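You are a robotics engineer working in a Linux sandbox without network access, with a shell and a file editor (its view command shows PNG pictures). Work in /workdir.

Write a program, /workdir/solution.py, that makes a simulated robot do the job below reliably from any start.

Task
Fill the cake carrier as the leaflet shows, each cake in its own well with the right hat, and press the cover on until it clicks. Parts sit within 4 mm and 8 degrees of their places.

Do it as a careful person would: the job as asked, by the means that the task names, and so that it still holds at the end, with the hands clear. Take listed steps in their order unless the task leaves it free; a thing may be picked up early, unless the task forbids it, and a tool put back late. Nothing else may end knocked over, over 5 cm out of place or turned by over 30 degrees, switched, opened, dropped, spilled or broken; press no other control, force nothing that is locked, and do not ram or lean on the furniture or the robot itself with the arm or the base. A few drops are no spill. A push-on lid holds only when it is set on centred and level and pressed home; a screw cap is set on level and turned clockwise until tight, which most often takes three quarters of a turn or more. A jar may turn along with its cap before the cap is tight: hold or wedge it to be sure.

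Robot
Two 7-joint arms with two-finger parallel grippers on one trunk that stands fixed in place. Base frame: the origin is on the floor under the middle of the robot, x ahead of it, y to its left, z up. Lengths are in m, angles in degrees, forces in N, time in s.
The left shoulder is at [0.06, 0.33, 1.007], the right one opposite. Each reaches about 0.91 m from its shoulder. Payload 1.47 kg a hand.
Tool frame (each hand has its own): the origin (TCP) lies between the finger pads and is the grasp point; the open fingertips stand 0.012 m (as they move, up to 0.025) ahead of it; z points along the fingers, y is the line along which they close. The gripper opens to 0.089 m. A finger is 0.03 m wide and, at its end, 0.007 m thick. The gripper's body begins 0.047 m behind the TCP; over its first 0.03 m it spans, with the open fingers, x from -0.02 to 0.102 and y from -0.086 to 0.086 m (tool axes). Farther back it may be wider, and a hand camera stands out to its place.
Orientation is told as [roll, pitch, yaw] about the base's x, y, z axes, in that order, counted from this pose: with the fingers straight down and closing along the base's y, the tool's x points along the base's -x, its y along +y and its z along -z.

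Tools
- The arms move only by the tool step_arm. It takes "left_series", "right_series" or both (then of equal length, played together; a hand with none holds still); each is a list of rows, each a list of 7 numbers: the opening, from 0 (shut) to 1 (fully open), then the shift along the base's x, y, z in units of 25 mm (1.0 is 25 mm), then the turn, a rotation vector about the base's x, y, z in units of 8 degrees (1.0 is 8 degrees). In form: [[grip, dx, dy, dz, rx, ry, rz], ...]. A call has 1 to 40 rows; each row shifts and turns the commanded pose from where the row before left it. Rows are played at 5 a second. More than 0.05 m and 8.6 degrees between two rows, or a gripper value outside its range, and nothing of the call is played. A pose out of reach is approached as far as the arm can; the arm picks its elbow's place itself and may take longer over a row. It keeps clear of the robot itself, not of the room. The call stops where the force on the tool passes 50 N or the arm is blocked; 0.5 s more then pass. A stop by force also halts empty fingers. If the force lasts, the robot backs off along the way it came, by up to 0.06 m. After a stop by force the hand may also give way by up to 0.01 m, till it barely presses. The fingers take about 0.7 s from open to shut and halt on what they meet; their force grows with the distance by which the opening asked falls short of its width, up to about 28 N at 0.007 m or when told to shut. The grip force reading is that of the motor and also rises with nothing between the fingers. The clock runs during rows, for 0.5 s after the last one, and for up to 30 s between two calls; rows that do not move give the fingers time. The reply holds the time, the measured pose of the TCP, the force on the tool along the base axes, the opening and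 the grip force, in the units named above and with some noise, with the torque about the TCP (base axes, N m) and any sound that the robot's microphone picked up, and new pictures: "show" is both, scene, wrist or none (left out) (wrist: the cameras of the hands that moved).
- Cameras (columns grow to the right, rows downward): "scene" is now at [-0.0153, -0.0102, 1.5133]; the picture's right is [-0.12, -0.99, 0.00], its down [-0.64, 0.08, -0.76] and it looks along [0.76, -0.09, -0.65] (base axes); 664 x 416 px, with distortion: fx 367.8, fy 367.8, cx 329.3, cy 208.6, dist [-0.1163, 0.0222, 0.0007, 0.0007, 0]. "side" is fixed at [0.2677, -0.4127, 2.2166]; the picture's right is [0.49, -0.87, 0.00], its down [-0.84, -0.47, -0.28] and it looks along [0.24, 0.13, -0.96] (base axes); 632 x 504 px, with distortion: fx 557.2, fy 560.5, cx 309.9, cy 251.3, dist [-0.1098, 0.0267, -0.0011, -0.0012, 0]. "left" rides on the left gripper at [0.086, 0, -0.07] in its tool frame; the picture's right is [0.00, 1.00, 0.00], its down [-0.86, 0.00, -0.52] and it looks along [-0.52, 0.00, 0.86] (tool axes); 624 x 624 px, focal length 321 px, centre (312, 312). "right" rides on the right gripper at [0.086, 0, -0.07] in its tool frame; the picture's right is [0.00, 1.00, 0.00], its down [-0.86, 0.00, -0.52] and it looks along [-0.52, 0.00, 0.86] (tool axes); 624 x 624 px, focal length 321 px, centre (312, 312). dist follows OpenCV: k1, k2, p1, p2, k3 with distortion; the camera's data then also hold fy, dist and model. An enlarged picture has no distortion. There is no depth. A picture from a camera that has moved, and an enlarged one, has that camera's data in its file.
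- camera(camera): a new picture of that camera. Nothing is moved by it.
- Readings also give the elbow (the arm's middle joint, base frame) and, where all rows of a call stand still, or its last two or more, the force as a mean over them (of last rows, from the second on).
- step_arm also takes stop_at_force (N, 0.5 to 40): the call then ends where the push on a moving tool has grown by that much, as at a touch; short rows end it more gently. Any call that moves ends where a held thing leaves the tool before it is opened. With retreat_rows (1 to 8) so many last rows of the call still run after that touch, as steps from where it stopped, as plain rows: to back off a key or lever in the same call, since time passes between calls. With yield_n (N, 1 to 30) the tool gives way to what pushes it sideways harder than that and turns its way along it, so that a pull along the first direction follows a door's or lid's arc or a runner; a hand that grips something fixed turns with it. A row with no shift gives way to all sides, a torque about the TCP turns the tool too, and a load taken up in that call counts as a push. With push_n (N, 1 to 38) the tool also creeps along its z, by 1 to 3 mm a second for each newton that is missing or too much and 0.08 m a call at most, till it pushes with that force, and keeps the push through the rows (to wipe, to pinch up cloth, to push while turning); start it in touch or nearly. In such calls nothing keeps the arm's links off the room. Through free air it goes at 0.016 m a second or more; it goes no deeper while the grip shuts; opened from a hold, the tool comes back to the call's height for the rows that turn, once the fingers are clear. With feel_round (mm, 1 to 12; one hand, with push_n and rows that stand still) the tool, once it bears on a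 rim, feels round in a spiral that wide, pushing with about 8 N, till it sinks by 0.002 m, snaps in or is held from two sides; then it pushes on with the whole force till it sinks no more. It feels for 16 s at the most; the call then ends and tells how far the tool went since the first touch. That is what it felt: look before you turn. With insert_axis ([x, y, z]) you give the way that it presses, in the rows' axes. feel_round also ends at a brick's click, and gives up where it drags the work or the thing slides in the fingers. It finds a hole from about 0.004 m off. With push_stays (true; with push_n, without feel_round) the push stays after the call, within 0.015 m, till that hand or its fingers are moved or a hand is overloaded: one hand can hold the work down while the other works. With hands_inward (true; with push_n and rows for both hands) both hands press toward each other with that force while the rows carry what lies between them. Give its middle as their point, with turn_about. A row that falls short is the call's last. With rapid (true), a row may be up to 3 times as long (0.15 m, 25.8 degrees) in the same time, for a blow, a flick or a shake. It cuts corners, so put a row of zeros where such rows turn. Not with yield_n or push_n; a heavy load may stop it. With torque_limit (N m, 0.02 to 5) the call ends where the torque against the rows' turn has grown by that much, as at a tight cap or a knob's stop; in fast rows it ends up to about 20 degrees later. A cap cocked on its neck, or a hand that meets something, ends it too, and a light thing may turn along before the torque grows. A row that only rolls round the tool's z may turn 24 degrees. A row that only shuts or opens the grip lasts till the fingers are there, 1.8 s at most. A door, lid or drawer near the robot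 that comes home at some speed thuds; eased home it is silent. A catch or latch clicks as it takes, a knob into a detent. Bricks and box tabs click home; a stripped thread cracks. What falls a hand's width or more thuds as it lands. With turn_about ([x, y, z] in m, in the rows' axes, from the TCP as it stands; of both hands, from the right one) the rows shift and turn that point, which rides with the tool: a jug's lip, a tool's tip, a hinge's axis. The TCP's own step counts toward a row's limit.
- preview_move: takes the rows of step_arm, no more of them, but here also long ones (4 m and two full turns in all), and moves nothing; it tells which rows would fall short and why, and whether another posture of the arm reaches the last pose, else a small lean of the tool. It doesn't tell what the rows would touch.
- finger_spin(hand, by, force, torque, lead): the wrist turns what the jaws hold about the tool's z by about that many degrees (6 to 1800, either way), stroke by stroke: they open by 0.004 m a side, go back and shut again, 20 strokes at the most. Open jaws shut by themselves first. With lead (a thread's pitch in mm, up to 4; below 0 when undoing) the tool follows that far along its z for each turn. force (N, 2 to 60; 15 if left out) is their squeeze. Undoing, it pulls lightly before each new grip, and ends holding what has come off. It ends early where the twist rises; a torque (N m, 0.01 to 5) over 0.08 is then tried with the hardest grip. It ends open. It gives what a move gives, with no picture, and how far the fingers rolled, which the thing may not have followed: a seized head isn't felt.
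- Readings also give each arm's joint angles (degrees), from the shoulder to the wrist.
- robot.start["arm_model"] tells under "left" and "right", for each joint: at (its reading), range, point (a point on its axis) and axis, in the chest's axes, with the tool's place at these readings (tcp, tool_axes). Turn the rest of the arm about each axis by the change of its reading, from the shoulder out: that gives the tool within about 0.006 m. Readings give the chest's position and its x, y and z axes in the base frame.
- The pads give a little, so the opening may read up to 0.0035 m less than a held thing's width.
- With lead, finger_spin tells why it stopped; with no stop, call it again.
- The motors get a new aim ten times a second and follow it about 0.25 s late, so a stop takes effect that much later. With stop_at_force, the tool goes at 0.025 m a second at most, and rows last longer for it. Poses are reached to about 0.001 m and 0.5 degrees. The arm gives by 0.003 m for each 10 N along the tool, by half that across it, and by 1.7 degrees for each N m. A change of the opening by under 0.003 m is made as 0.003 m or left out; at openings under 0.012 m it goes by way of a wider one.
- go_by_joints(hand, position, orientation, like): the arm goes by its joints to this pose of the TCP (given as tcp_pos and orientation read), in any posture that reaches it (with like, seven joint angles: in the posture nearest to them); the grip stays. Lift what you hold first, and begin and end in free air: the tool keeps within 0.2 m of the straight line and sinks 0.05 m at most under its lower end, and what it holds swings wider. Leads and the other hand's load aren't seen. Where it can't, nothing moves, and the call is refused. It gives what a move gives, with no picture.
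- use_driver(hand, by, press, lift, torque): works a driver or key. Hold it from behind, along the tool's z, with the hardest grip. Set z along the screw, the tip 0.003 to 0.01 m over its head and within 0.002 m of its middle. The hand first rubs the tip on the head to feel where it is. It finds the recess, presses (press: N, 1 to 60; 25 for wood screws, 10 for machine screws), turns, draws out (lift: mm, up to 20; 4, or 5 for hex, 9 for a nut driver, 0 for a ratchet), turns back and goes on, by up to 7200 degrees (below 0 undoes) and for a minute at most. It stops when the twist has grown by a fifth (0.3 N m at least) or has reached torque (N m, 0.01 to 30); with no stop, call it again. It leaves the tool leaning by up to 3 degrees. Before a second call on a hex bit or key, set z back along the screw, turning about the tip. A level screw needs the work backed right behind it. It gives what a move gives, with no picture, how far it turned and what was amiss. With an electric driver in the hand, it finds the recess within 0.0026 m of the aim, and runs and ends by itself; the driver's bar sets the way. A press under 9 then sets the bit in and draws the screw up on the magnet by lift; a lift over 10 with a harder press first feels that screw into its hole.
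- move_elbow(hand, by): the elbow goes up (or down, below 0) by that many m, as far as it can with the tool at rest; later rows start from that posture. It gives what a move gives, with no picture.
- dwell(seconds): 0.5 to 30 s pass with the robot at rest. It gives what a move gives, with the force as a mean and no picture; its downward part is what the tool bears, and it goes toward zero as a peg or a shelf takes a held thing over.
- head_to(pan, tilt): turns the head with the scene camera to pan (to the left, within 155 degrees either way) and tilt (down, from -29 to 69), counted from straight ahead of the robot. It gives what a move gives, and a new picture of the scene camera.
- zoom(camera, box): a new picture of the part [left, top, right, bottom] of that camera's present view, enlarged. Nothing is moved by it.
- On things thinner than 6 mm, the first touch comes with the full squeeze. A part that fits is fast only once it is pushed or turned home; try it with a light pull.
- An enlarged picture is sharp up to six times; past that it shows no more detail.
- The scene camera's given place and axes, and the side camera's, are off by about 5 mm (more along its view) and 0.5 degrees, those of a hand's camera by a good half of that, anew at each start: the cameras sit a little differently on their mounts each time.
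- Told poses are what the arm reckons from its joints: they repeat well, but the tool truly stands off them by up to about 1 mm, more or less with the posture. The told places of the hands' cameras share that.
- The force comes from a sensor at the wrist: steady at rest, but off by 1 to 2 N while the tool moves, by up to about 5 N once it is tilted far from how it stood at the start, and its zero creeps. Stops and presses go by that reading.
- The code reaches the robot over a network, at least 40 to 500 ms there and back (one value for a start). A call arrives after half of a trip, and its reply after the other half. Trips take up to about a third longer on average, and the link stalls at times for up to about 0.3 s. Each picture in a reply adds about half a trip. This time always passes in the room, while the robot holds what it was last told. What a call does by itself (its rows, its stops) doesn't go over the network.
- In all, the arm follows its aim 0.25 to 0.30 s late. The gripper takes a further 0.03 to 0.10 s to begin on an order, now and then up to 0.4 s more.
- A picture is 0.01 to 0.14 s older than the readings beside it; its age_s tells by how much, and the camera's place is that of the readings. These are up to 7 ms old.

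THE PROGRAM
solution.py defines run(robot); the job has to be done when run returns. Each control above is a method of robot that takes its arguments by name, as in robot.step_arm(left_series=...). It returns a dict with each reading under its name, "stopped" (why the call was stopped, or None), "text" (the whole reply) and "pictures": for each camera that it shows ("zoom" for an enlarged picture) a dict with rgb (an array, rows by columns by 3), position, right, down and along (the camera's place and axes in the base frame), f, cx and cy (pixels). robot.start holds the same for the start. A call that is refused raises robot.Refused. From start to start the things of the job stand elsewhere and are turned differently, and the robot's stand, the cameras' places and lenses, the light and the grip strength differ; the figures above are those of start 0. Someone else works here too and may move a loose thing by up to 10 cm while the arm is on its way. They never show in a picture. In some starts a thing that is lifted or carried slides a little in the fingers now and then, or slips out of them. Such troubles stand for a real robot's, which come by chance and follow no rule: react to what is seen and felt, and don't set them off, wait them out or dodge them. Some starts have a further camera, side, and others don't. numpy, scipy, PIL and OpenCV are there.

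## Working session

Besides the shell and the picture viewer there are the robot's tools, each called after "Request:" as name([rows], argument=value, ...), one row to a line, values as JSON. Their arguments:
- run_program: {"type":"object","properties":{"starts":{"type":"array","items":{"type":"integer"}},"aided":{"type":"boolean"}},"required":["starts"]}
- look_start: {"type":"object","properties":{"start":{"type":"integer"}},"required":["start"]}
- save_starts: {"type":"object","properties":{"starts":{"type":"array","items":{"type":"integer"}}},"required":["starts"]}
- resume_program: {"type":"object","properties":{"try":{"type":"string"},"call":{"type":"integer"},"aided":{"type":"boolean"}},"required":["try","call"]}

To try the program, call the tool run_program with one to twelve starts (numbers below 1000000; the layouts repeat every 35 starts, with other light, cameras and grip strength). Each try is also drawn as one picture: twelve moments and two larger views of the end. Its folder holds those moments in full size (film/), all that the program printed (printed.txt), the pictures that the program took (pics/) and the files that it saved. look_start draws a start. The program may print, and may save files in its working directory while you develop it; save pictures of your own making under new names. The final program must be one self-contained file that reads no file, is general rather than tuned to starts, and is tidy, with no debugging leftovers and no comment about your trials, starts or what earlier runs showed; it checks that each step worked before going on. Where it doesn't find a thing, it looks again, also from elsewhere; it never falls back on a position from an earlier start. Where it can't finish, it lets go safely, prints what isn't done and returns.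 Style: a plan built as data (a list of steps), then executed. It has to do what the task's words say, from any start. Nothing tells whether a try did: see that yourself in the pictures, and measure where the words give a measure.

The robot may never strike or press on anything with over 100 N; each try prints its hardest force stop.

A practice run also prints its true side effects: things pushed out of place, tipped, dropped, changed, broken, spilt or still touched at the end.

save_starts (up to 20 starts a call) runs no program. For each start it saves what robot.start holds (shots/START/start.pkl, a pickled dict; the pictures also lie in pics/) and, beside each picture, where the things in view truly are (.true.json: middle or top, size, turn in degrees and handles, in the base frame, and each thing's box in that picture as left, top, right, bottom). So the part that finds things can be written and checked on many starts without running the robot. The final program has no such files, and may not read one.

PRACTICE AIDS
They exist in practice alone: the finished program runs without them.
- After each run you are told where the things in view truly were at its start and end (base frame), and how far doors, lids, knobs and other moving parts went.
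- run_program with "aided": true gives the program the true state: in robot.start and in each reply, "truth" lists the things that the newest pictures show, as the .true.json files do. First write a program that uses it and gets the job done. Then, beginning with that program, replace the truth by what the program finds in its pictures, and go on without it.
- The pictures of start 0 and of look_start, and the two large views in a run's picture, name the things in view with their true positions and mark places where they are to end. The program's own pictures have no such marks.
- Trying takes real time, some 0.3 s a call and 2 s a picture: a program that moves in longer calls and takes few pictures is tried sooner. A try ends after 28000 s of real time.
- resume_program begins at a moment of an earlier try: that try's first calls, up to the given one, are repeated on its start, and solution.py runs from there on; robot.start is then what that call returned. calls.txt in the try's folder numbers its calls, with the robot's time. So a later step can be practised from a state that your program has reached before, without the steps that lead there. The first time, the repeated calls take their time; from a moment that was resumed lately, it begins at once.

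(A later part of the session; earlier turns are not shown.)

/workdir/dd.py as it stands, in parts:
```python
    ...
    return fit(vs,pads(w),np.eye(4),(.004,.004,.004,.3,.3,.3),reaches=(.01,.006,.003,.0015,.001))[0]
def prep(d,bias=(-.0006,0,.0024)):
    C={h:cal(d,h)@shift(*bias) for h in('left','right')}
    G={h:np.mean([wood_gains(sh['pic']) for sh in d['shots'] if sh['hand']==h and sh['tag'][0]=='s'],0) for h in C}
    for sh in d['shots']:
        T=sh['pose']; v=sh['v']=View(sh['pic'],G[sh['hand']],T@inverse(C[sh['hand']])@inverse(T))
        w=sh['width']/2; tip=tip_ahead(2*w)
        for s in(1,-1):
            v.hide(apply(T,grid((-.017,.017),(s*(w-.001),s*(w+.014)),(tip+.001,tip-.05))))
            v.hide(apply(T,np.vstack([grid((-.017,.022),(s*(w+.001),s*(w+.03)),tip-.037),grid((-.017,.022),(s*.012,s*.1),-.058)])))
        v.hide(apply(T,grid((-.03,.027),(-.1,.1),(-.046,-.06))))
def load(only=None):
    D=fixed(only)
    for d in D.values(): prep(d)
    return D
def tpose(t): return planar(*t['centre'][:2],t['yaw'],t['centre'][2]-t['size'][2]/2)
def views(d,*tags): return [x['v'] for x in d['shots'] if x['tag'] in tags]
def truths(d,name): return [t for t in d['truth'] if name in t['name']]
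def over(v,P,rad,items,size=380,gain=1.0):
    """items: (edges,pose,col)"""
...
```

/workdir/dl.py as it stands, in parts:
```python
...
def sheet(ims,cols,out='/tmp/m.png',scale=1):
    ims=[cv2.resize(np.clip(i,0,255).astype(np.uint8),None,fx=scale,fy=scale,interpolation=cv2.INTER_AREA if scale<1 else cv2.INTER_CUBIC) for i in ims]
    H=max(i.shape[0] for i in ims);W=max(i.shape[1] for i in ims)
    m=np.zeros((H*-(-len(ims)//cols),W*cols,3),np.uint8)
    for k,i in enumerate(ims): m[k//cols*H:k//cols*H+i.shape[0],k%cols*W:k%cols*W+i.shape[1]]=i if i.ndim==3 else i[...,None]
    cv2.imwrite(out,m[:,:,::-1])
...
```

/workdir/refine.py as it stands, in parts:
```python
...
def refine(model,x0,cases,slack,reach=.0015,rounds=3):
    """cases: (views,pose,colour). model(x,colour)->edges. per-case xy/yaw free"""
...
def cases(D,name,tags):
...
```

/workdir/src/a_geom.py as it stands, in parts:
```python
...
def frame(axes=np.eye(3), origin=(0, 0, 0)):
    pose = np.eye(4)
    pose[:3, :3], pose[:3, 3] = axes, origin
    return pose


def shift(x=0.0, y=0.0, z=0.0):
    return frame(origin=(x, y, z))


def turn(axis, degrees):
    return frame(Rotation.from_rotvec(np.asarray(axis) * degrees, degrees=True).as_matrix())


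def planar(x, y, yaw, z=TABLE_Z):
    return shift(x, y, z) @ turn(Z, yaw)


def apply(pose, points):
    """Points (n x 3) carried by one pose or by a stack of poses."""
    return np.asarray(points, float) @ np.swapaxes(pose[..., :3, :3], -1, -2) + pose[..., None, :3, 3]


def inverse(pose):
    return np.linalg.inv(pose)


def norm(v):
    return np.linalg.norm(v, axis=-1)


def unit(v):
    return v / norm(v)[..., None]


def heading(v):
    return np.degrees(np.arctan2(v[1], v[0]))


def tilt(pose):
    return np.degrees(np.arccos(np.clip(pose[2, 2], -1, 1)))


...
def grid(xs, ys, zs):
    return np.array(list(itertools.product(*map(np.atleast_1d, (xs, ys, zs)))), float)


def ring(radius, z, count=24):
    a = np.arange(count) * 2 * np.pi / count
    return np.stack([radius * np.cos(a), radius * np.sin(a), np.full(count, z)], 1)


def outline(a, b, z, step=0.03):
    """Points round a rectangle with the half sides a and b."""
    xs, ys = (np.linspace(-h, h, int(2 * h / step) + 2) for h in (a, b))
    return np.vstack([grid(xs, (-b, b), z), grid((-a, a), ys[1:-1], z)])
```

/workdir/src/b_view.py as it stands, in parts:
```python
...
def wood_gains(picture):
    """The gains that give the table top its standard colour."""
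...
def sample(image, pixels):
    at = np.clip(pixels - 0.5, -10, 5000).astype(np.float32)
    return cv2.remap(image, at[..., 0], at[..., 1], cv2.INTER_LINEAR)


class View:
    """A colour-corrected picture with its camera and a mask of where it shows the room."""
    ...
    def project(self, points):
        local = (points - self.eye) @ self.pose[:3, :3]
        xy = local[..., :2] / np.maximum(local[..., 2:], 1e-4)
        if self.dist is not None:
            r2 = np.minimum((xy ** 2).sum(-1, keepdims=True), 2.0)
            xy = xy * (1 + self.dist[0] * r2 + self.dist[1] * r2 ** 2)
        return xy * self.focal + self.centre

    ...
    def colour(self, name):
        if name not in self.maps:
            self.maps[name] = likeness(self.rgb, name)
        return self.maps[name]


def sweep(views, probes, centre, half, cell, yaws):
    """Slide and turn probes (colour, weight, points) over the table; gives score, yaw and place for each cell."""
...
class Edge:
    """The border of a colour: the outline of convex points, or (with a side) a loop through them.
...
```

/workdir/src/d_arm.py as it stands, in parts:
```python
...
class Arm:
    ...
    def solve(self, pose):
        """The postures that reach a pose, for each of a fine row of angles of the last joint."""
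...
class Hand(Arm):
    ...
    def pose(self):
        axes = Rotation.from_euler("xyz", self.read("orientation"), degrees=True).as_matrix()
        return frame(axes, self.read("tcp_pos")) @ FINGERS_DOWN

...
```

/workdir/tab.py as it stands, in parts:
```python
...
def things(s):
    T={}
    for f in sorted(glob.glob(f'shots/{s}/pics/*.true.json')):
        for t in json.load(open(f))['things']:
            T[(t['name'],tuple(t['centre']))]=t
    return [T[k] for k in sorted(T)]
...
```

View /tmp/m.png

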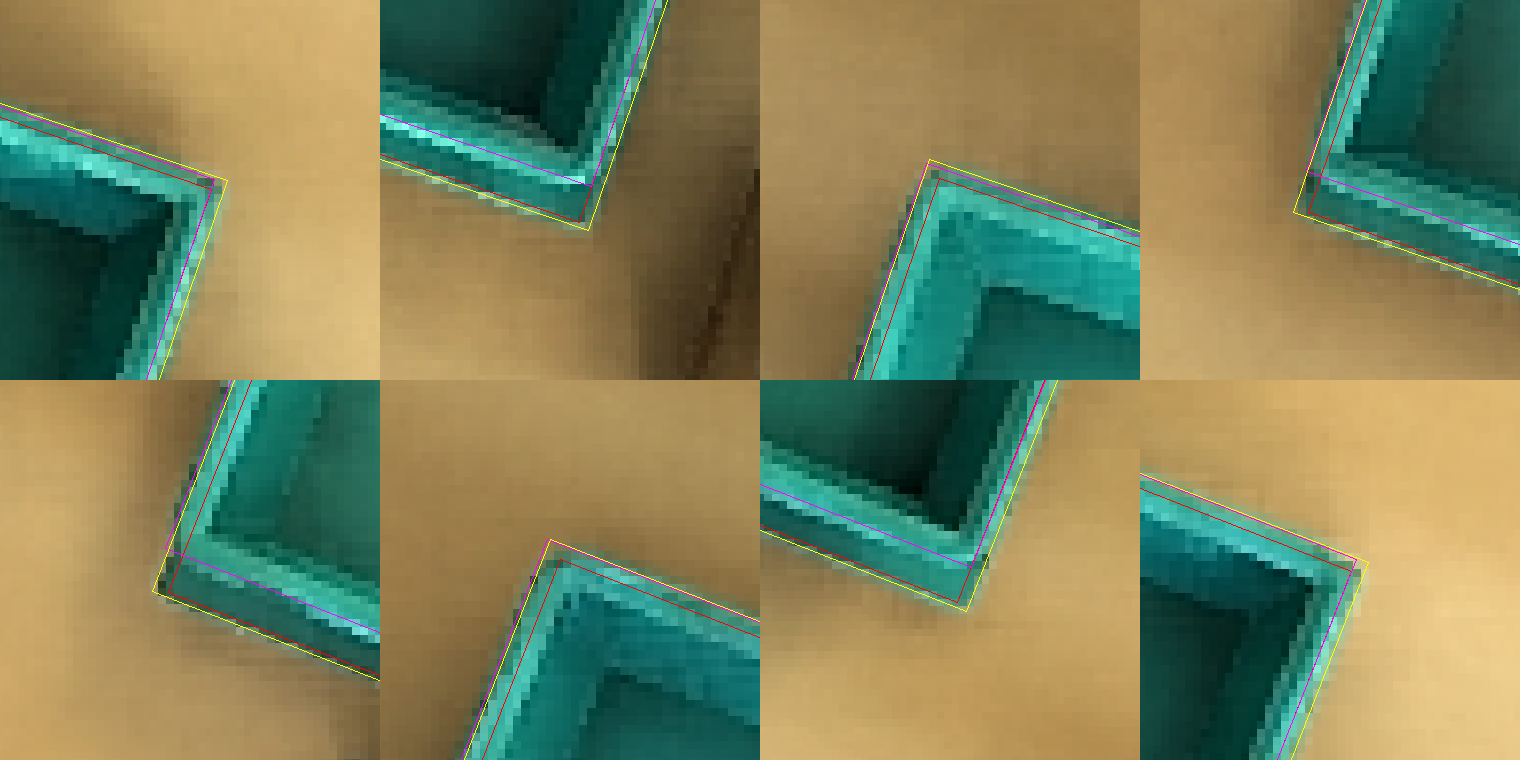

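```bash
cd /workdir && cat > a.py <<'E'
from refine import *
D=load()
def cake(x,c):
    body=[(x[0],0),(x[1],.015),(x[2],.026),(x[3],.030),(x[4],.034)]
    return [Edge(c,np.vstack([ring(r,z,32) for r,z in body])),Edge('cream',ring(x[5],x[6]),None,1)]
C=cases(D,'cake',('cake zoom','cake','insert'))
print(len(C))
x=refine(cake,(.019,.0225,.0248,.0255,.024,.0022,.0435),C,S)
ims=[]
for s in (0,5,8,9):
    d=D[s]
    for tag in('cake zoom','insert','cake'):
        v=views(d,tag)[0]; L=[t for t in truths(d,'cake') if t['tilt']==0]
        L=[t for t in L if 40<v.project(np.array(t['centre'])).min() and v.project(np.array(t['centre'])).max()<584 and sample(v.open,v.project(np.array([t['centre']]))[None]).min()>.5]
        if not L: continue
        t=max(L,key=lambda t:norm((t['centre']-v.eye)[:2])) ; E=cake(x,t['name'].split(' bite')[0]); p,q=fit([v],E,tpose(t),S)
        ims.append(over(v,t['centre'],.04,[(E,p,(0,255,255))]))
sheet(ims,4)
E
python3 a.py
```

```text
106
[19.71 22.73 25.2  25.8  24.29  2.26 43.18] 0.83
[20.47 22.73 25.29 25.87 24.4   2.28 43.11] 0.89
[20.97 22.73 25.31 25.89 24.45  2.28 43.1 ] 0.96
sd [0.06 1.   0.06 0.01 0.05 0.02 0.13]
```

View /tmp/m.png

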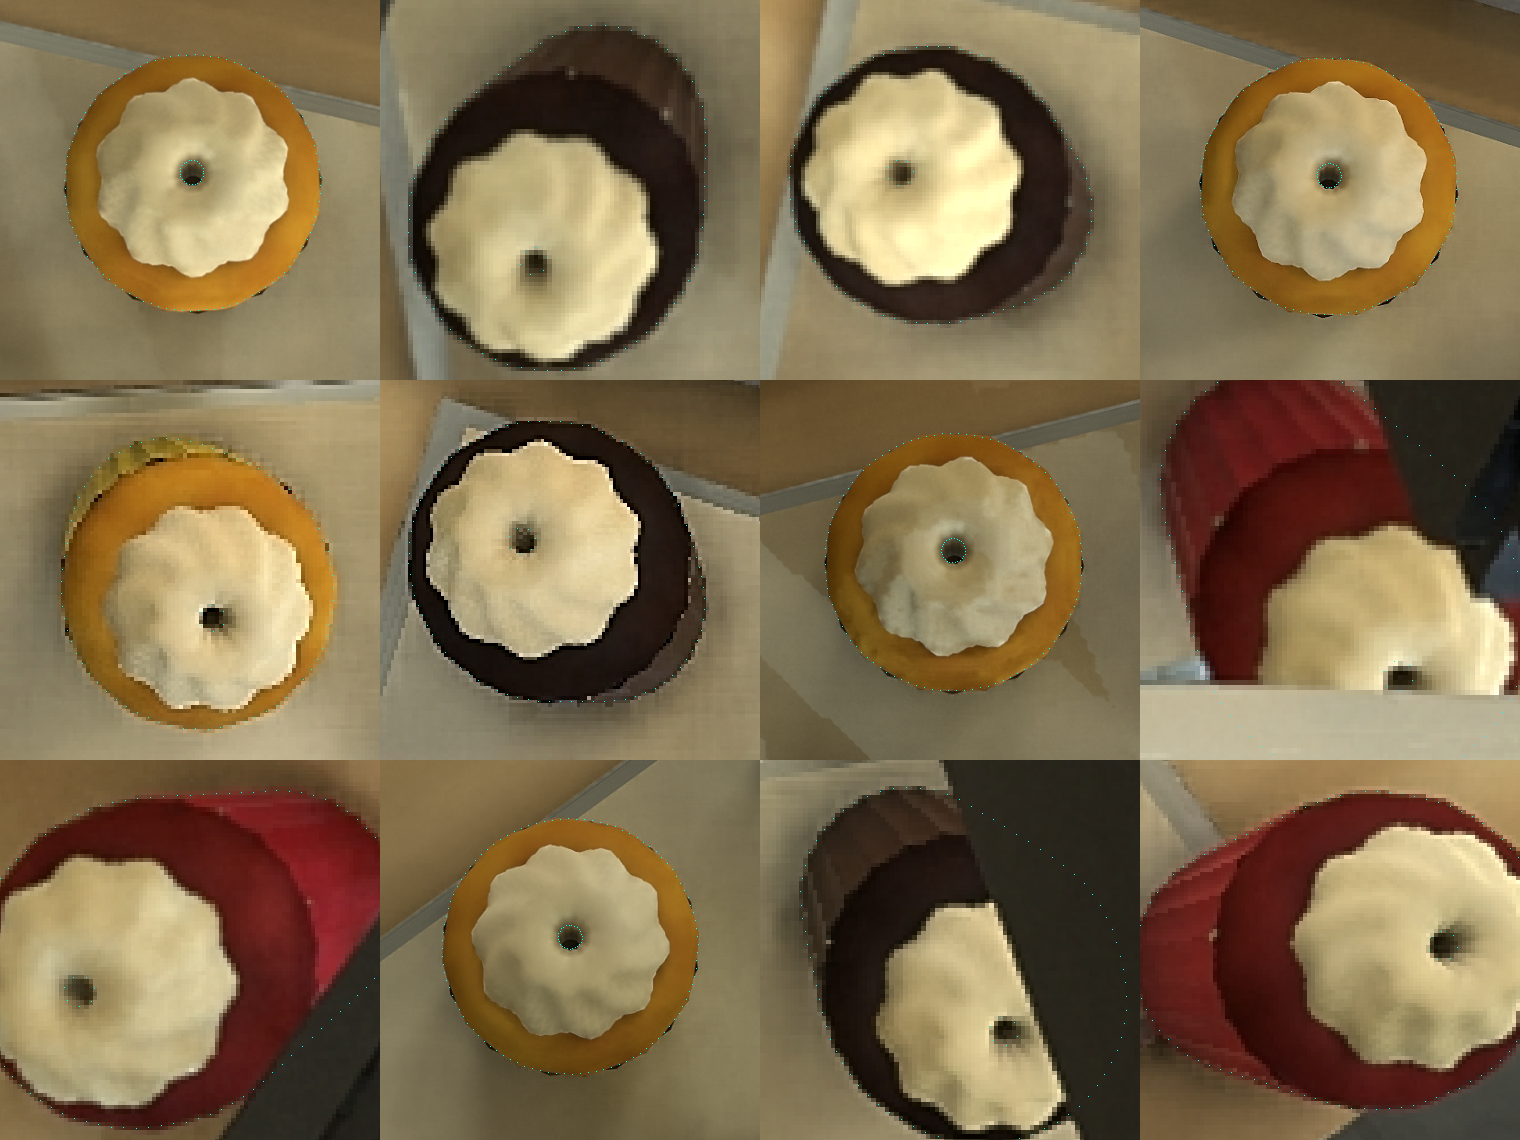

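```bash
cd /workdir && cat > a.py <<'E'
from refine import *
D=load()
ims=[]
for s,d in D.items():
    for v in views(d,'hat zoom'):
        t=min(truths(d,'hat'),key=lambda t:norm(v.project(np.array(t['centre']))-312))
        im=over(v,t['centre'],.04,[],250); cv2.putText(im,f"{s} {t['tilt']} {t['centre'][2]}",(2,14),0,.5,(255,255,255),1); ims.append(im)
sheet(ims[:24],6)
import collections
for s in range(20):
    L=json=None
    import json
    L={}
    for f in glob.glob(f'shots/{s}/pics/*.true.json'):
        j=json.load(open(f)); j=j if isinstance(j,list) else j.get('things',j)
        for t in j:
            if 'hat' in t['name']: L[tuple(t['centre'])]=t['tilt']
    print(s,len(L),[(k,v) for k,v in L.items() if not 101<=v<=105])
E
python3 a.py
```

```text
0 6 [((0.694, -0.239, 0.751), 96)]
1 6 [((0.528, -0.283, 0.757), 70)]
2 6 []
3 6 [((0.498, -0.209, 0.759), 55)]
4 6 []
5 6 []
6 6 [((0.509, -0.379, 0.78), 0), ((0.445, -0.615, 0.757), 71), ((0.717, -0.277, 0.758), 64)]
7 6 []
8 6 []
9 6 [((0.538, -0.359, 0.759), 60)]
10 6 []
11 6 [((0.539, -0.359, 0.76), 52)]
12 6 []
13 6 [((0.402, -0.426, 0.76), 54), ((0.408, -0.355, 0.759), 54)]
14 6 []
15 6 [((0.755, -0.185, 0.757), 68)]
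16 6 []
17 6 [((0.615, -0.588, 0.78), 0), ((0.599, -0.446, 0.78), 0)]
18 6 [((0.495, -0.254, 0.752), 91), ((0.339, -0.421, 0.758), 63)]
19 6 [((0.521, -0.305, 0.758), 63)]
```

View /tmp/m.png

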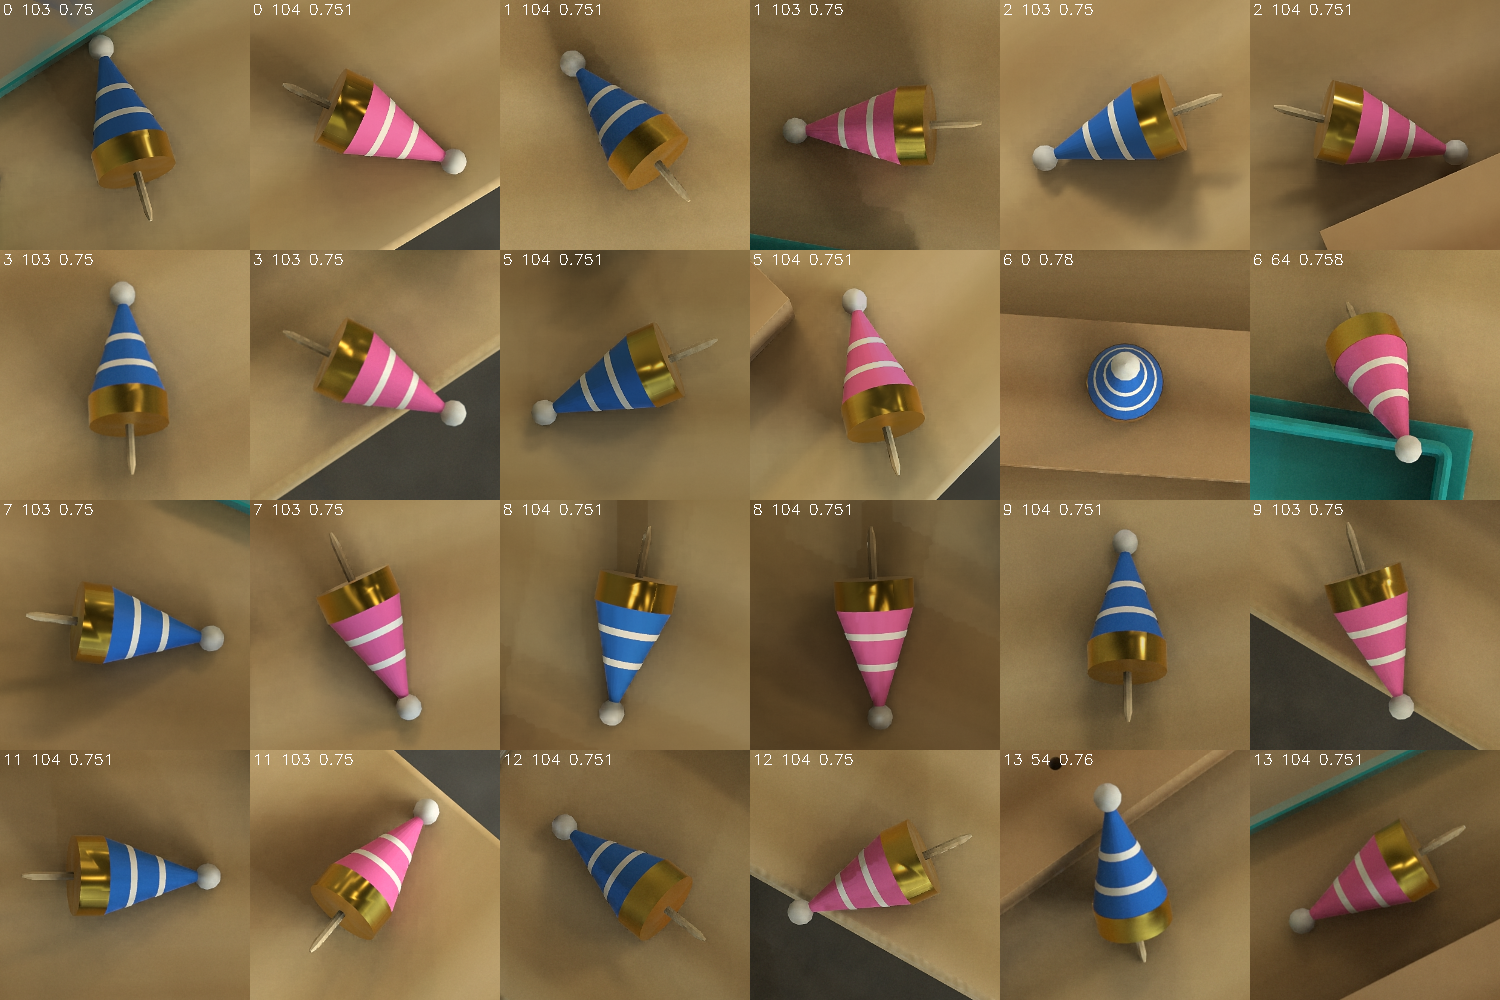

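```bash
cd /workdir
cat > a.py <<'E'
from refine import *
d=load((5,))[5]
def ray(v,u): return v.eye,unit(v.pose[:3,:3]@np.r_[(np.array(u)-v.centre)/v.focal,1])
def tri(*rs):
    A=sum(np.eye(3)-np.outer(r,r) for e,r in rs); p=np.linalg.solve(A,sum((np.eye(3)-np.outer(r,r))@e for e,r in rs)); return p
s0,s1,s2=[views(d,t)[0] for t in('s0','s1','s2')]
P=dict(bl=tri(ray(s2,(155,234)),ray(s1,(326,100))),br=tri(ray(s2,(399,167)),ray(s0,(180,139))),
 TL=tri(ray(s2,(300,114)),ray(s0,(51,40))),TR=tri(ray(s2,(398,91)),ray(s0,(164,52))),BR=tri(ray(s2,(394,161)),ray(s0,(168,132))),BL=tri(ray(s2,(308,182)),ray(s0,(73,121))))
m=(P['bl']+P['br'])/2; yaw=heading(P['bl']-P['br'])-90; T=planar(m[0],m[1],yaw); print(m,yaw)
for k,p in P.items(): print(k,apply(inverse(T),[p])[0])
st=pickle.load(open('shots/5/start.pkl','rb'))
ims=[st['pictures']['scene']['rgb']]+([st['pictures']['side']['rgb']] if 'side' in st['pictures'] else [])
# rectify
for v in (s2,views(d,'leaf')[0],View(st['pictures']['scene'],1)):
  for lean in (19,):
    F=T@turn(Y,lean); yy,zz=np.meshgrid(np.linspace(.25,-.25,625),np.linspace(.4,-.02,525))
    ims.append(sample(v.rgb,v.project(apply(F,np.stack([0*yy,yy,zz],-1).reshape(-1,3)).reshape(*yy.shape,3))))
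sheet(ims,3,scale=.8)
E
python3 a.py
```

```text
[ 0.9501 -0.024   0.7403] 1.9044375475541102
bl [ 0.      0.2111 -0.0017]
br [ 0.     -0.2111  0.0023]
TL [ 0.0577 -0.0553  0.1017]
TR [ 0.0669 -0.2105  0.0909]
BR [ 0.0002 -0.1979  0.0184]
BL [-0.0037 -0.048   0.0277]
```

View /tmp/m.png

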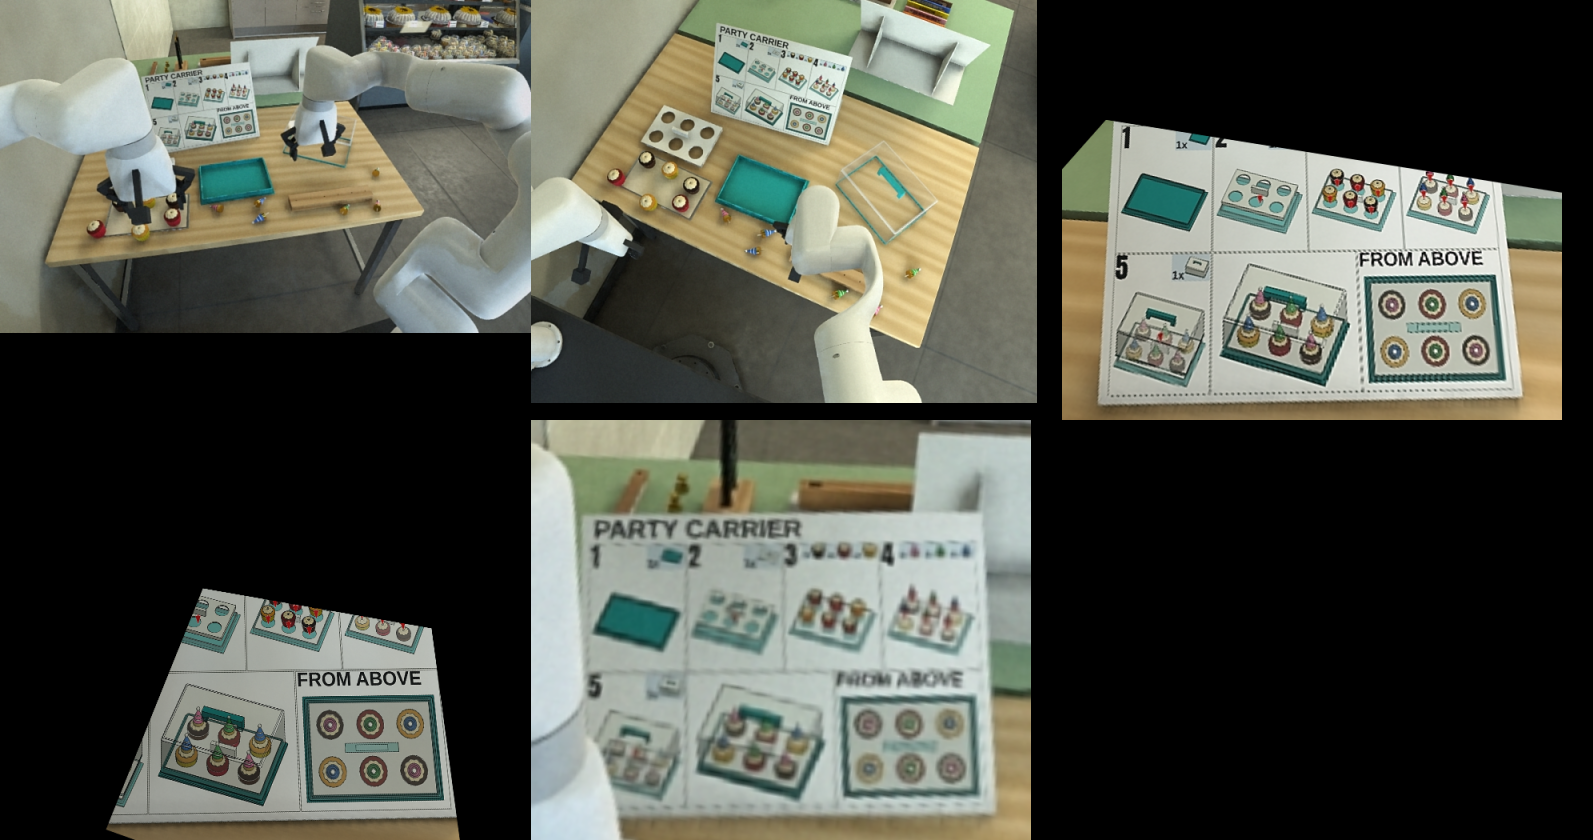

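```bash
cd /workdir && cat > a.py <<'E'
from refine import *
d=load((5,))[5]
vs=views(d,'s0','s1','s2','s3','leaf')
st=pickle.load(open('shots/5/start.pkl','rb')); sc=View(st['pictures']['scene'],wood_gains(st['pictures']['scene']))
T=planar(.945,-.022,0)@turn(Y,36)
def model(x,c=None): return [Edge('white',grid(0,(-.21,.21),(0,.297))),Edge('teal',grid(0,(x[0],x[1]),(x[2],x[3])))]
x=(-.2,-.05,.02,.125)
for i in range(3):
    T,q=fit(vs,model(x)[:1],T,(.02,.02,.01,2,8,4),reaches=(.02,.015,.01,.006,.003,.002)); print(T[:3,3],tilt(T),heading(T[:,1])-90,q)
ims=[]
for v in (*views(d,'s2','leaf'),sc):
    yy,zz=np.meshgrid(np.linspace(.25,-.25,501),np.linspace(.35,-.05,401))
    ims.append(sample(v.rgb,v.project(apply(T,np.stack([0*yy,yy,zz],-1).reshape(-1,3)).reshape(*yy.shape,3))))
sheet(ims,3)
E
python3 a.py
```

```text
[ 0.9452 -0.0233  0.7456] 29.866593055798774 2.74536785886923 0.849624060150376
[ 0.9451 -0.0233  0.7457] 29.88872695777751 2.7566074873706583 0.8421052631578947
[ 0.9452 -0.0233  0.7457] 29.87406930689228 2.759842534826717 0.8421052631578947
```

View /tmp/m.png

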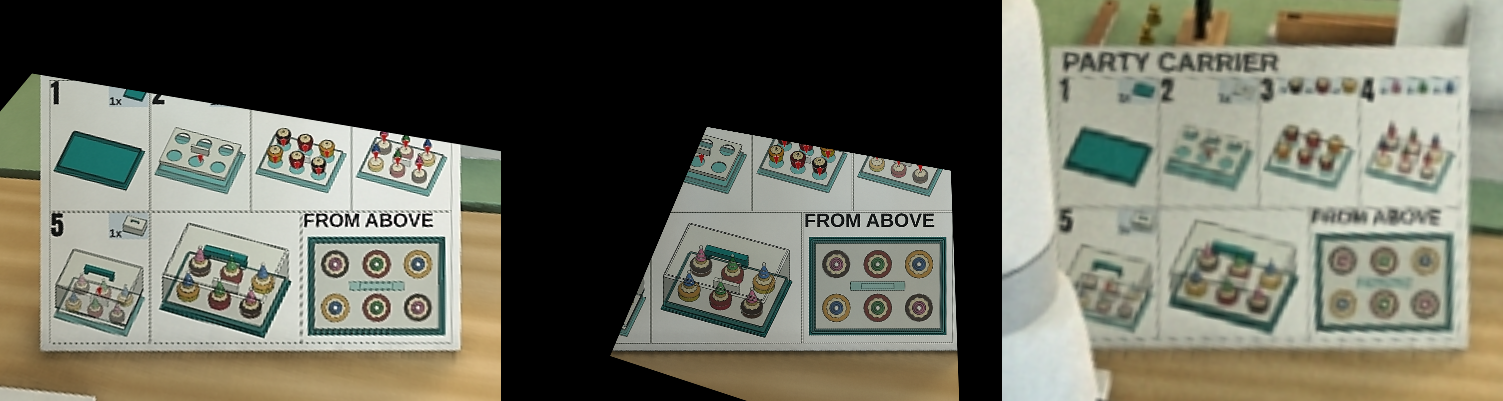

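```bash
cd /workdir && cat > src/c_things.py <<'E'

# ---------------------------------------------------------------- the things: shapes and looks

FLAVOURS = ("chocolate", "red velvet", "lemon")
HAT_COLOURS = ("pink", "green", "blue")
FLOOR = 0.004
WELLS = grid((-0.076, 0, 0.076), (-0.04, 0.04), 0)
CAKE_TOP = 0.046
HAT_LYING = shift(0, 0, 0.0145) @ turn(Y, 103.3)
LEAFLET_SHEET = shift(0, 0, 0.0057) @ turn(Y, 30) @ frame(np.array([-Y, Z, -X]).T)
LEAFLET_PLAN = LEAFLET_SHEET @ shift(0.1265, 0.064, 0)
PLAN_SCALE = 0.55


def corners(a, b, zs):
    return grid((-a, a), (-b, b), zs)


def radial(lift=0.0):
    return unit(ring(1, lift))


def cone_radius(z):
    return 0.0125 - (z - 0.010) * 0.375


def ball(centre, radius):
    return np.vstack([ring(radius * np.cos(a), radius * np.sin(a), 16) for a in np.linspace(-1.4, 1.4, 9)]) + centre


def box(a, b, bottom, top, x=0.0, y=0.0):
    return shift(x, y, (bottom + top) / 2), (a, b, (top - bottom) / 2), 0.0


def bead(z, radius):
    return shift(0, 0, z), (0, 0, 0), radius


@dataclass
class Shape:
    """What a kind of thing looks like, how it may rest on the table and what room it takes."""
    edges: list
    rests: list
    turns: int
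    boxes: list
    slack: tuple = (0.004, 0.004, 0.001, 0.1, 0.1, 2)


def base_shape(colour):
    rim = np.vstack([outline(0.1165, 0.081, 0.02), outline(0.122, 0.086, 0.004)])
    probes = [("teal", 1, rim), ("teal", -1, outline(0.136, 0.1, 0.004)), ("wood", -1, outline(0.09, 0.055, 0.004))]
    hull = np.vstack([corners(0.1254, 0.0894, (0, 0.005)), corners(0.118, 0.0823, 0.022)])
    walls = [box(0.003, 0.084, 0, 0.022, x=x) for x in (-0.117, 0.117)]
    walls += [box(0.12, 0.003, 0, 0.022, y=y) for y in (-0.081, 0.081)]
    return Shape([Edge("teal", hull)], [(np.eye(4), probes)], 2, walls + [box(0.126, 0.09, 0, FLOOR)])


def insert_shape(colour):
    plate = np.vstack([grid((-0.106, -0.038, 0.038, 0.106), np.linspace(-0.07, 0.07, 7), 0.016),
                       grid((-0.076, 0, 0.076), (-0.072, 0.072), 0.016)])
    holes = np.vstack([ring(0.014, 0.016, 6) + well for well in WELLS])
    probes = [("white", 1, plate), ("white", -0.7, holes), ("white", -0.3, outline(0.124, 0.088, 0.016))]
    edges = [Edge("white", ring(0.0244, z) + well, radial() * way, 1)
             for well in WELLS for z, way in ((0.017, 1), (0.014, -1))]
    return Shape(edges + [Edge("white", corners(0.1142, 0.0782, (0.014, 0.017)))], [(np.eye(4), probes)], 2,
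                 [box(0.114, 0.078, 0, 0.017), box(0.03, 0.007, 0.017, 0.042)])


def cover_shape(colour):
    bars = [(0.1211, 0.1234), (-0.0873, 0.0873)], [(-0.1234, 0.1234), (0.0847, 0.0873)]
    edges = [Edge("teal", grid(*bar, (0, 0.006)) * (way, way, 1)) for bar in bars for way in (1, -1)]
    probes = [("teal", 0.7, outline(0.122, 0.086, 0.003)), ("teal", -0.7, outline(0.108, 0.072, 0.003)),
              ("teal", 0.6, grid(np.linspace(-0.045, 0.045, 7), 0, 0.136)),
              ("teal", -0.4, outline(0.065, 0.025, 0.136))]
    return Shape(edges + [Edge("teal", corners(0.0494, 0.0077, (0.1305, 0.141)))], [(np.eye(4), probes)], 2,
                 [box(0.123, 0.087, 0, 0.112), box(0.05, 0.008, 0.112, 0.142)])


def cake_shape(colour):
    profile = [(0.021, 0), (0.0253, 0.026), (0.0259, 0.03), (0.0244, 0.034)]
    edges = [Edge(colour, np.vstack([ring(r, z, 32) for r, z in profile])),
             Edge("cream", ring(0.0023, 0.0431), None, 1)]
    upright = [(colour, 1, ring(0.0228, 0.033, 16)), (colour, -0.5, ring(0.012, 0.042, 8)),
               ("cream", 0.4, ring(0.015, 0.042, 8)), (colour, -0.4, ring(0.038, 0.033, 16))]
    toppled = [(colour, 0.9, grid(0, (-0.017, 0, 0.017), (0.005, 0.016, 0.027))),
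               ("cream", 0.3, grid(0, (-0.008, 0, 0.008), 0.043)),
               (colour, -0.6, np.vstack([grid(0, (-0.036, 0.036), (0, 0.03)), grid(0, 0, (-0.015, 0.046))]))]
    rests = [(shift(0, 0, FLOOR), upright), (shift(0, 0, 0.021) @ turn(Y, 81), toppled)]
    return Shape(edges, rests, 0, [bead(0.028, 0.0255), bead(0.016, 0.0225)], (0.004, 0.004, 0.002, 6, 6, 6))


def hat_shape(colour):
    flank = radial(0.375)
    stripes = ((0.010, 1), (0.0175, -1), (0.0195, 1), (0.027, -1), (0.029, 1))
    cone = np.vstack([ring(cone_radius(z), z) for z in (0.010, 0.038)])
    edges = [Edge(colour, ring(cone_radius(z), z), flank, -side) for z, side in stripes]
    edges += [Edge(colour, cone, np.vstack([flank, flank])), Edge("white", ball(Z * 0.043, 0.004))]
    body = np.vstack([grid(0, (-0.007, 0, 0.007), 0.014), grid(0, (-0.003, 0.003), 0.023), grid(0, 0, 0.033)])
    beside = np.vstack([grid(0, (-0.018, 0.018), (0.01, 0.02)), grid(0, (-0.012, 0.012), 0.035), grid(0, 0, -0.006)])
    lying = [(colour, 1.2, body), ("white", 0.3, grid(0, 0, 0.043)), (colour, -0.8, beside)]
    upright = [(colour, 1.2, ring(0.0095, 0.014, 8)), ("white", 0.3, grid(0, 0, 0.043)),
               (colour, -0.8, ring(0.024, 0.02, 8))]
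    rests = [(HAT_LYING, lying), (shift(0, 0, 0.011) @ turn(Y, 62), lying), (shift(0, 0, 0.025), upright)]
    beads = [bead(0.005, 0.013), bead(0.022, 0.009), bead(0.033, 0.005), bead(0.043, 0.0045), bead(-0.013, 0.003)]
    return Shape(edges + [Edge(colour, cone)][:0], rests, 0, beads, (0.004, 0.004, 0.003, 15, 15, 15))


def block_shape(colour):
    holes = grid(np.linspace(-0.1125, 0.1125, 6), 0, 0.024)
    probes = [("block", 1, grid(np.linspace(-0.134, 0.134, 12), (-0.018, 0, 0.018), 0.024)),
              ("block", -0.7, outline(0.152, 0.038, 0.024, 0.02)), ("dark", 0.5, holes)]
    edges = [Edge("block", corners(0.14, 0.025, (0, 0.024)))] + [Edge("dark", ring(0.002, 0, 12) + h) for h in holes]
    return Shape(edges, [(np.eye(4), probes)], 2, [box(0.14, 0.025, 0, 0.024)])


def leaflet_shape(colour):
    plan = LEAFLET_PLAN[:3, 3] - LEAFLET_SHEET[:3, 3]
    paper = apply(LEAFLET_SHEET, grid(np.linspace(-0.2, 0.2, 11), (0.005, 0.138), 0))
    around = np.vstack([grid(np.linspace(-0.2, 0.2, 11), -0.015, 0), grid((-0.225, 0.225), (0.02, 0.06, 0.1), 0)])
    probes = [("white", 0.6, paper), ("white", -0.6, apply(LEAFLET_SHEET, around)),
              ("teal", 0.6, apply(LEAFLET_PLAN, outline(0.066, 0.046, 0))),
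              ("teal", -0.6, apply(LEAFLET_PLAN, outline(0.05, 0.03, 0)))]
    edges = [Edge("white", apply(LEAFLET_SHEET, grid((-0.21, 0.21), (0, 0.297), 0))),
             Edge("teal", apply(LEAFLET_PLAN, corners(0.0695, 0.0495, 0)))]
    sheet = LEAFLET_SHEET @ shift(0, 0.1485, -0.004), (0.21, 0.15, 0.006), 0.0
    return Shape(edges, [(np.eye(4), probes)], 1, [sheet, box(0.08, 0.21, 0, 0.03, x=0.075)],
                 (0.006, 0.006, 0.002, 0.3, 1, 3))


SHAPES = {"base": base_shape, "insert": insert_shape, "cover": cover_shape, "cake": cake_shape, "hat": hat_shape,
          "block": block_shape, "leaflet": leaflet_shape}


class Thing:
    def __init__(self, kind, colour="", pose=None):
        self.kind, self.colour, self.pose = kind, colour, pose
        self.shape = SHAPES[kind](colour)

    def __str__(self):
        return f"{self.colour} {self.kind}".strip()

    def measure(self, views, pose, reach=0.006):
        reaches = np.geomspace(reach, 0.001, 4)
        return fit(views, self.shape.edges, pose, self.shape.slack, reaches=reaches)

    def candidates(self, views, centre, half, count):
        """The likeliest poses in a rectangle of the table, as (score, pose), best first."""
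        small = self.shape.turns == 0
        cell, apart = (0.003, 0.025) if small else (0.004, 0.08)
        found = []
        for rest, probes in self.shape.rests:
            yaws = np.arange(0, 360 / max(self.shape.turns, 1), 15 if small else 3)
            yaws = [0] if small and tilt(rest) < 1 else yaws
            probes = [(colour, weight, apply(rest, points)) for colour, weight, points in probes]
            score, yaw, place = sweep(views, probes, centre, half, cell, yaws)
            for _ in range(count):
                best = np.unravel_index(score.argmax(), score.shape)
                found.append((score[best], planar(*place[best], yaw[best]) @ rest))
                score[norm(place - place[best]) < apart] = -9
        return sorted(found, key=lambda one: -one[0])
E
cat > a.py <<'E'
from refine import *
D=load(); TB=pickle.load(open('tables.pkl','rb'))
kinds=sys.argv[1].split(',')
for s,d in D.items():
    vs=views(d,'s0','s1','s2','s3'); c=apply(TB[s],[[.3,0,0]])[0]
    out=[]
    for k in kinds:
        t0=time.time(); th=Thing(k); C=th.candidates(vs,c,(.4,.66),2)
        p,q=th.measure(vs,C[0][1],.008)
        tt=truths(d,k)
        e=(p-tpose(tt[0]))[:3,3]*1000 if tt else p[:3,3]; dy=(heading(p[:,0])-(tt[0]['yaw'] if tt else 0)+90)%180-90
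        out.append(f"{k} {C[0][0]:.2f}/{C[1][0]:.2f} q{q:.2f} {e.round(1 if tt else 3)} {dy:.1f} {time.time()-t0:.1f}s")
    print(s,' | '.join(out))
E
python3 a.py base,insert,cover > /tmp/o1 & python3 a.py block,leaflet; wait; cat /tmp/o1
```

```text
0 block 0.66/0.54 q0.80 [-1.3 -0.4 -0.2] -0.2 0.6s | leaflet 0.92/0.58 q0.86 [0.904 0.088 0.74 ] 8.2 1.8s
1 block 0.74/0.57 q0.68 [-1.  -0.5  0.1] 0.1 0.6s | leaflet 1.00/0.56 q0.88 [ 0.821 -0.005  0.738] 6.8 1.7s
2 block 0.76/0.57 q0.70 [-1.9  1.1  0.1] -0.1 0.5s | leaflet 0.87/0.59 q0.82 [ 0.78  -0.089  0.74 ] -3.5 2.0s
3 block 0.57/0.56 q0.60 [-0.7 -1.8  0.3] 0.1 0.5s | leaflet 0.94/0.60 q0.78 [ 0.855 -0.068  0.739] 2.3 1.6s
5 block 0.61/0.53 q0.57 [-2.4  0.9 -0.1] 0.3 0.4s | leaflet 1.02/0.63 q0.95 [ 0.946 -0.023  0.738] 2.9 1.8s
6 block 0.60/0.53 q0.66 [-0.8 -0.3  0.3] 0.4 0.5s | leaflet 1.02/0.62 q0.92 [ 0.847 -0.119  0.738] -15.0 1.7s
7 block 0.64/0.62 q0.68 [-1.8 -0.5 -0.2] 0.2 0.5s | leaflet 1.01/0.63 q0.92 [0.888 0.112 0.738] 5.3 1.8s
8 block 0.56/0.54 q0.15 [228.5 814.    0. ] -50.1 0.4s | leaflet 0.55/0.39 q0.90 [ 0.844 -0.095  0.74 ] 0.6 1.6s
9 block 0.76/0.57 q0.78 [-0.   0.1  0. ] -0.0 0.4s | leaflet 0.88/0.63 q0.76 [ 0.925 -0.047  0.74 ] 2.9 1.8s
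11 block 0.63/0.55 q0.72 [-1.1  0.1  0.2] -0.1 0.4s | leaflet 0.90/0.59 q0.89 [0.938 0.002 0.74 ] -0.5 1.5s
12 block 0.67/0.55 q0.78 [-0.7 -3.  -0.1] -0.1 0.4s | leaflet 1.01/0.53 q0.74 [0.908 0.135 0.74 ] 8.7 1.7s
13 block 0.65/0.54 q0.71 [-1.4  0.1  0.6] -0.3 0.5s | leaflet 1.00/0.61 q0.95 [ 0.819 -0.101  0.739] -4.4 1.4s
14 block 0.59/0.57 q0.48 [-0.1 -1.5  0.3] -0.3 0.3s | leaflet 0.80/0.53 q0.86 [0.949 0.126 0.741] -1.2 1.4s
18 block 0.70/0.57 q0.47 [ 0.8 -0.5  0.3] 0.2 0.5s | leaflet 0.48/0.38 q0.72 [0.708 0.125 0.74 ] 0.5 1.6s
0 base 0.98/0.20 q0.88 [-1.2 -0.3 -1.2] -0.5 0.5s | insert 0.99/0.59 q0.95 [-0.7 -0.5 -0.1] -0.3 0.5s | cover 1.01/0.60 q0.79 [-1.8 -0.3  0.5] -0.1 0.4s
1 base 0.95/0.19 q0.87 [-1.5  0.1 -0.2] 0.4 0.5s | insert 0.97/0.52 q0.88 [-3.2 -0.  -1.6] 0.2 0.5s | cover 0.93/0.61 q0.67 [ 0.4 -0.3 -0.6] -0.4 0.4s
2 base 0.92/0.16 q0.90 [-1.7  1.7 -0.1] -0.1 0.5s | insert 1.00/0.58 q0.97 [-1.9  1.5 -0.9] 0.5 0.5s | cover 0.92/0.58 q0.67 [-1.7  2.1 -1. ] -0.4 0.4s
3 base 0.92/0.22 q0.91 [-0.1  0.5 -2. ] -0.3 0.5s | insert 0.99/0.67 q0.88 [-2.3 -0.6 -0.5] 0.3 0.5s | cover 0.83/0.59 q0.53 [ 1.1 -2.  -0.5] -0.6 0.4s
5 base 0.95/0.18 q1.00 [-0.7  0.8 -0.1] -0.5 0.5s | insert 0.96/0.54 q0.94 [-1.   0.9 -0.6] 0.1 0.5s | cover 0.96/0.58 q0.75 [-1.6  0.1 -0.9] -0.5 0.5s
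6 base 0.92/0.28 q0.92 [-1.9 -0.3 -1.1] 0.5 0.7s | insert 0.99/0.67 q0.92 [-1.6  0.3 -0.3] 0.2 0.6s | cover 0.84/0.61 q0.66 [-0.9 -0.9  0.6] 0.2 0.4s
7 base 0.89/0.19 q0.98 [-1.1 -0.1 -0.6] 0.2 0.5s | insert 1.00/0.64 q0.95 [-0.4 -0.  -0.2] -0.1 0.5s | cover 1.00/0.62 q0.71 [-1.  -0.  -1.2] -0.6 0.4s
8 base 0.86/0.15 q0.92 [-0.9 -1.6  0.1] 0.3 0.6s | insert 0.89/0.47 q0.90 [-0.5 -1.2 -0.6] -0.3 0.6s | cover 0.58/0.54 q0.02 [-84.5 231.3   0. ] 81.8 0.4s
9 base 0.96/0.20 q0.98 [-0.7 -0.1  1.3] -0.3 0.6s | insert 0.99/0.56 q0.81 [-1.1 -1.1 -1.3] -0.4 0.5s | cover 0.80/0.62 q0.66 [-0.1  0.2  0.9] 0.3 0.4s
11 base 0.90/0.18 q0.86 [-1.   1.5 -0.2] 0.3 0.6s | insert 0.99/0.63 q0.83 [-1.1 -0.3  0.1] 0.4 0.4s | cover 1.05/0.62 q0.77 [-0.5  0.1  0.5] 0.1 0.4s
12 base 0.95/0.19 q0.83 [-0.3 -2.3 -0.8] -0.2 0.4s | insert 0.96/0.65 q0.85 [ 0.7 -0.8  0.1] 0.0 0.3s | cover 0.88/0.64 q0.72 [ 1.  -2.7 -1.1] 0.0 0.3s
13 base 0.91/0.25 q0.96 [-0.9  0.7 -0.1] -0.4 0.4s | insert 0.99/0.62 q0.95 [-0.9  0.6 -0.8] -0.5 0.4s | cover 0.85/0.61 q0.56 [-1.3  0.2 -0.1] -0.4 0.3s
14 base 0.96/0.17 q0.94 [-0.4 -1.1 -1.3] -0.3 0.3s | insert 0.98/0.64 q0.85 [-0.2  0.2  1. ] -0.5 0.4s | cover 0.90/0.62 q0.67 [ 1.2 -2.3 -0.8] 0.2 0.3s
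18 base 0.94/0.31 q0.72 [-1.3  0.3  0.6] 0.5 0.4s | insert 1.00/0.63 q0.90 [-1.5  0.   0.6] 0.1 0.4s | cover 0.91/0.58 q0.59 [1.2 0.4 0.9] -0.5 0.4s
```

```bash
cd /workdir && sed -i 's/bias=(-.0006,0,.0024)/bias=(-.00125,0,.00205)/' dd.py && cat > a.py <<'E'
from refine import *
D=load((8,18,3))
ims=[]
for s in (8,18,3):
  for v in views(D[s],'s0','s3'): ims+=[v.rgb*(.5+.5*v.open[...,None]),np.dstack([v.colour('block'),v.colour('teal'),v.colour('white')])*255]
sheet(ims,4,scale=.6)
E
python3 a.py
```

```text
(no output)
```

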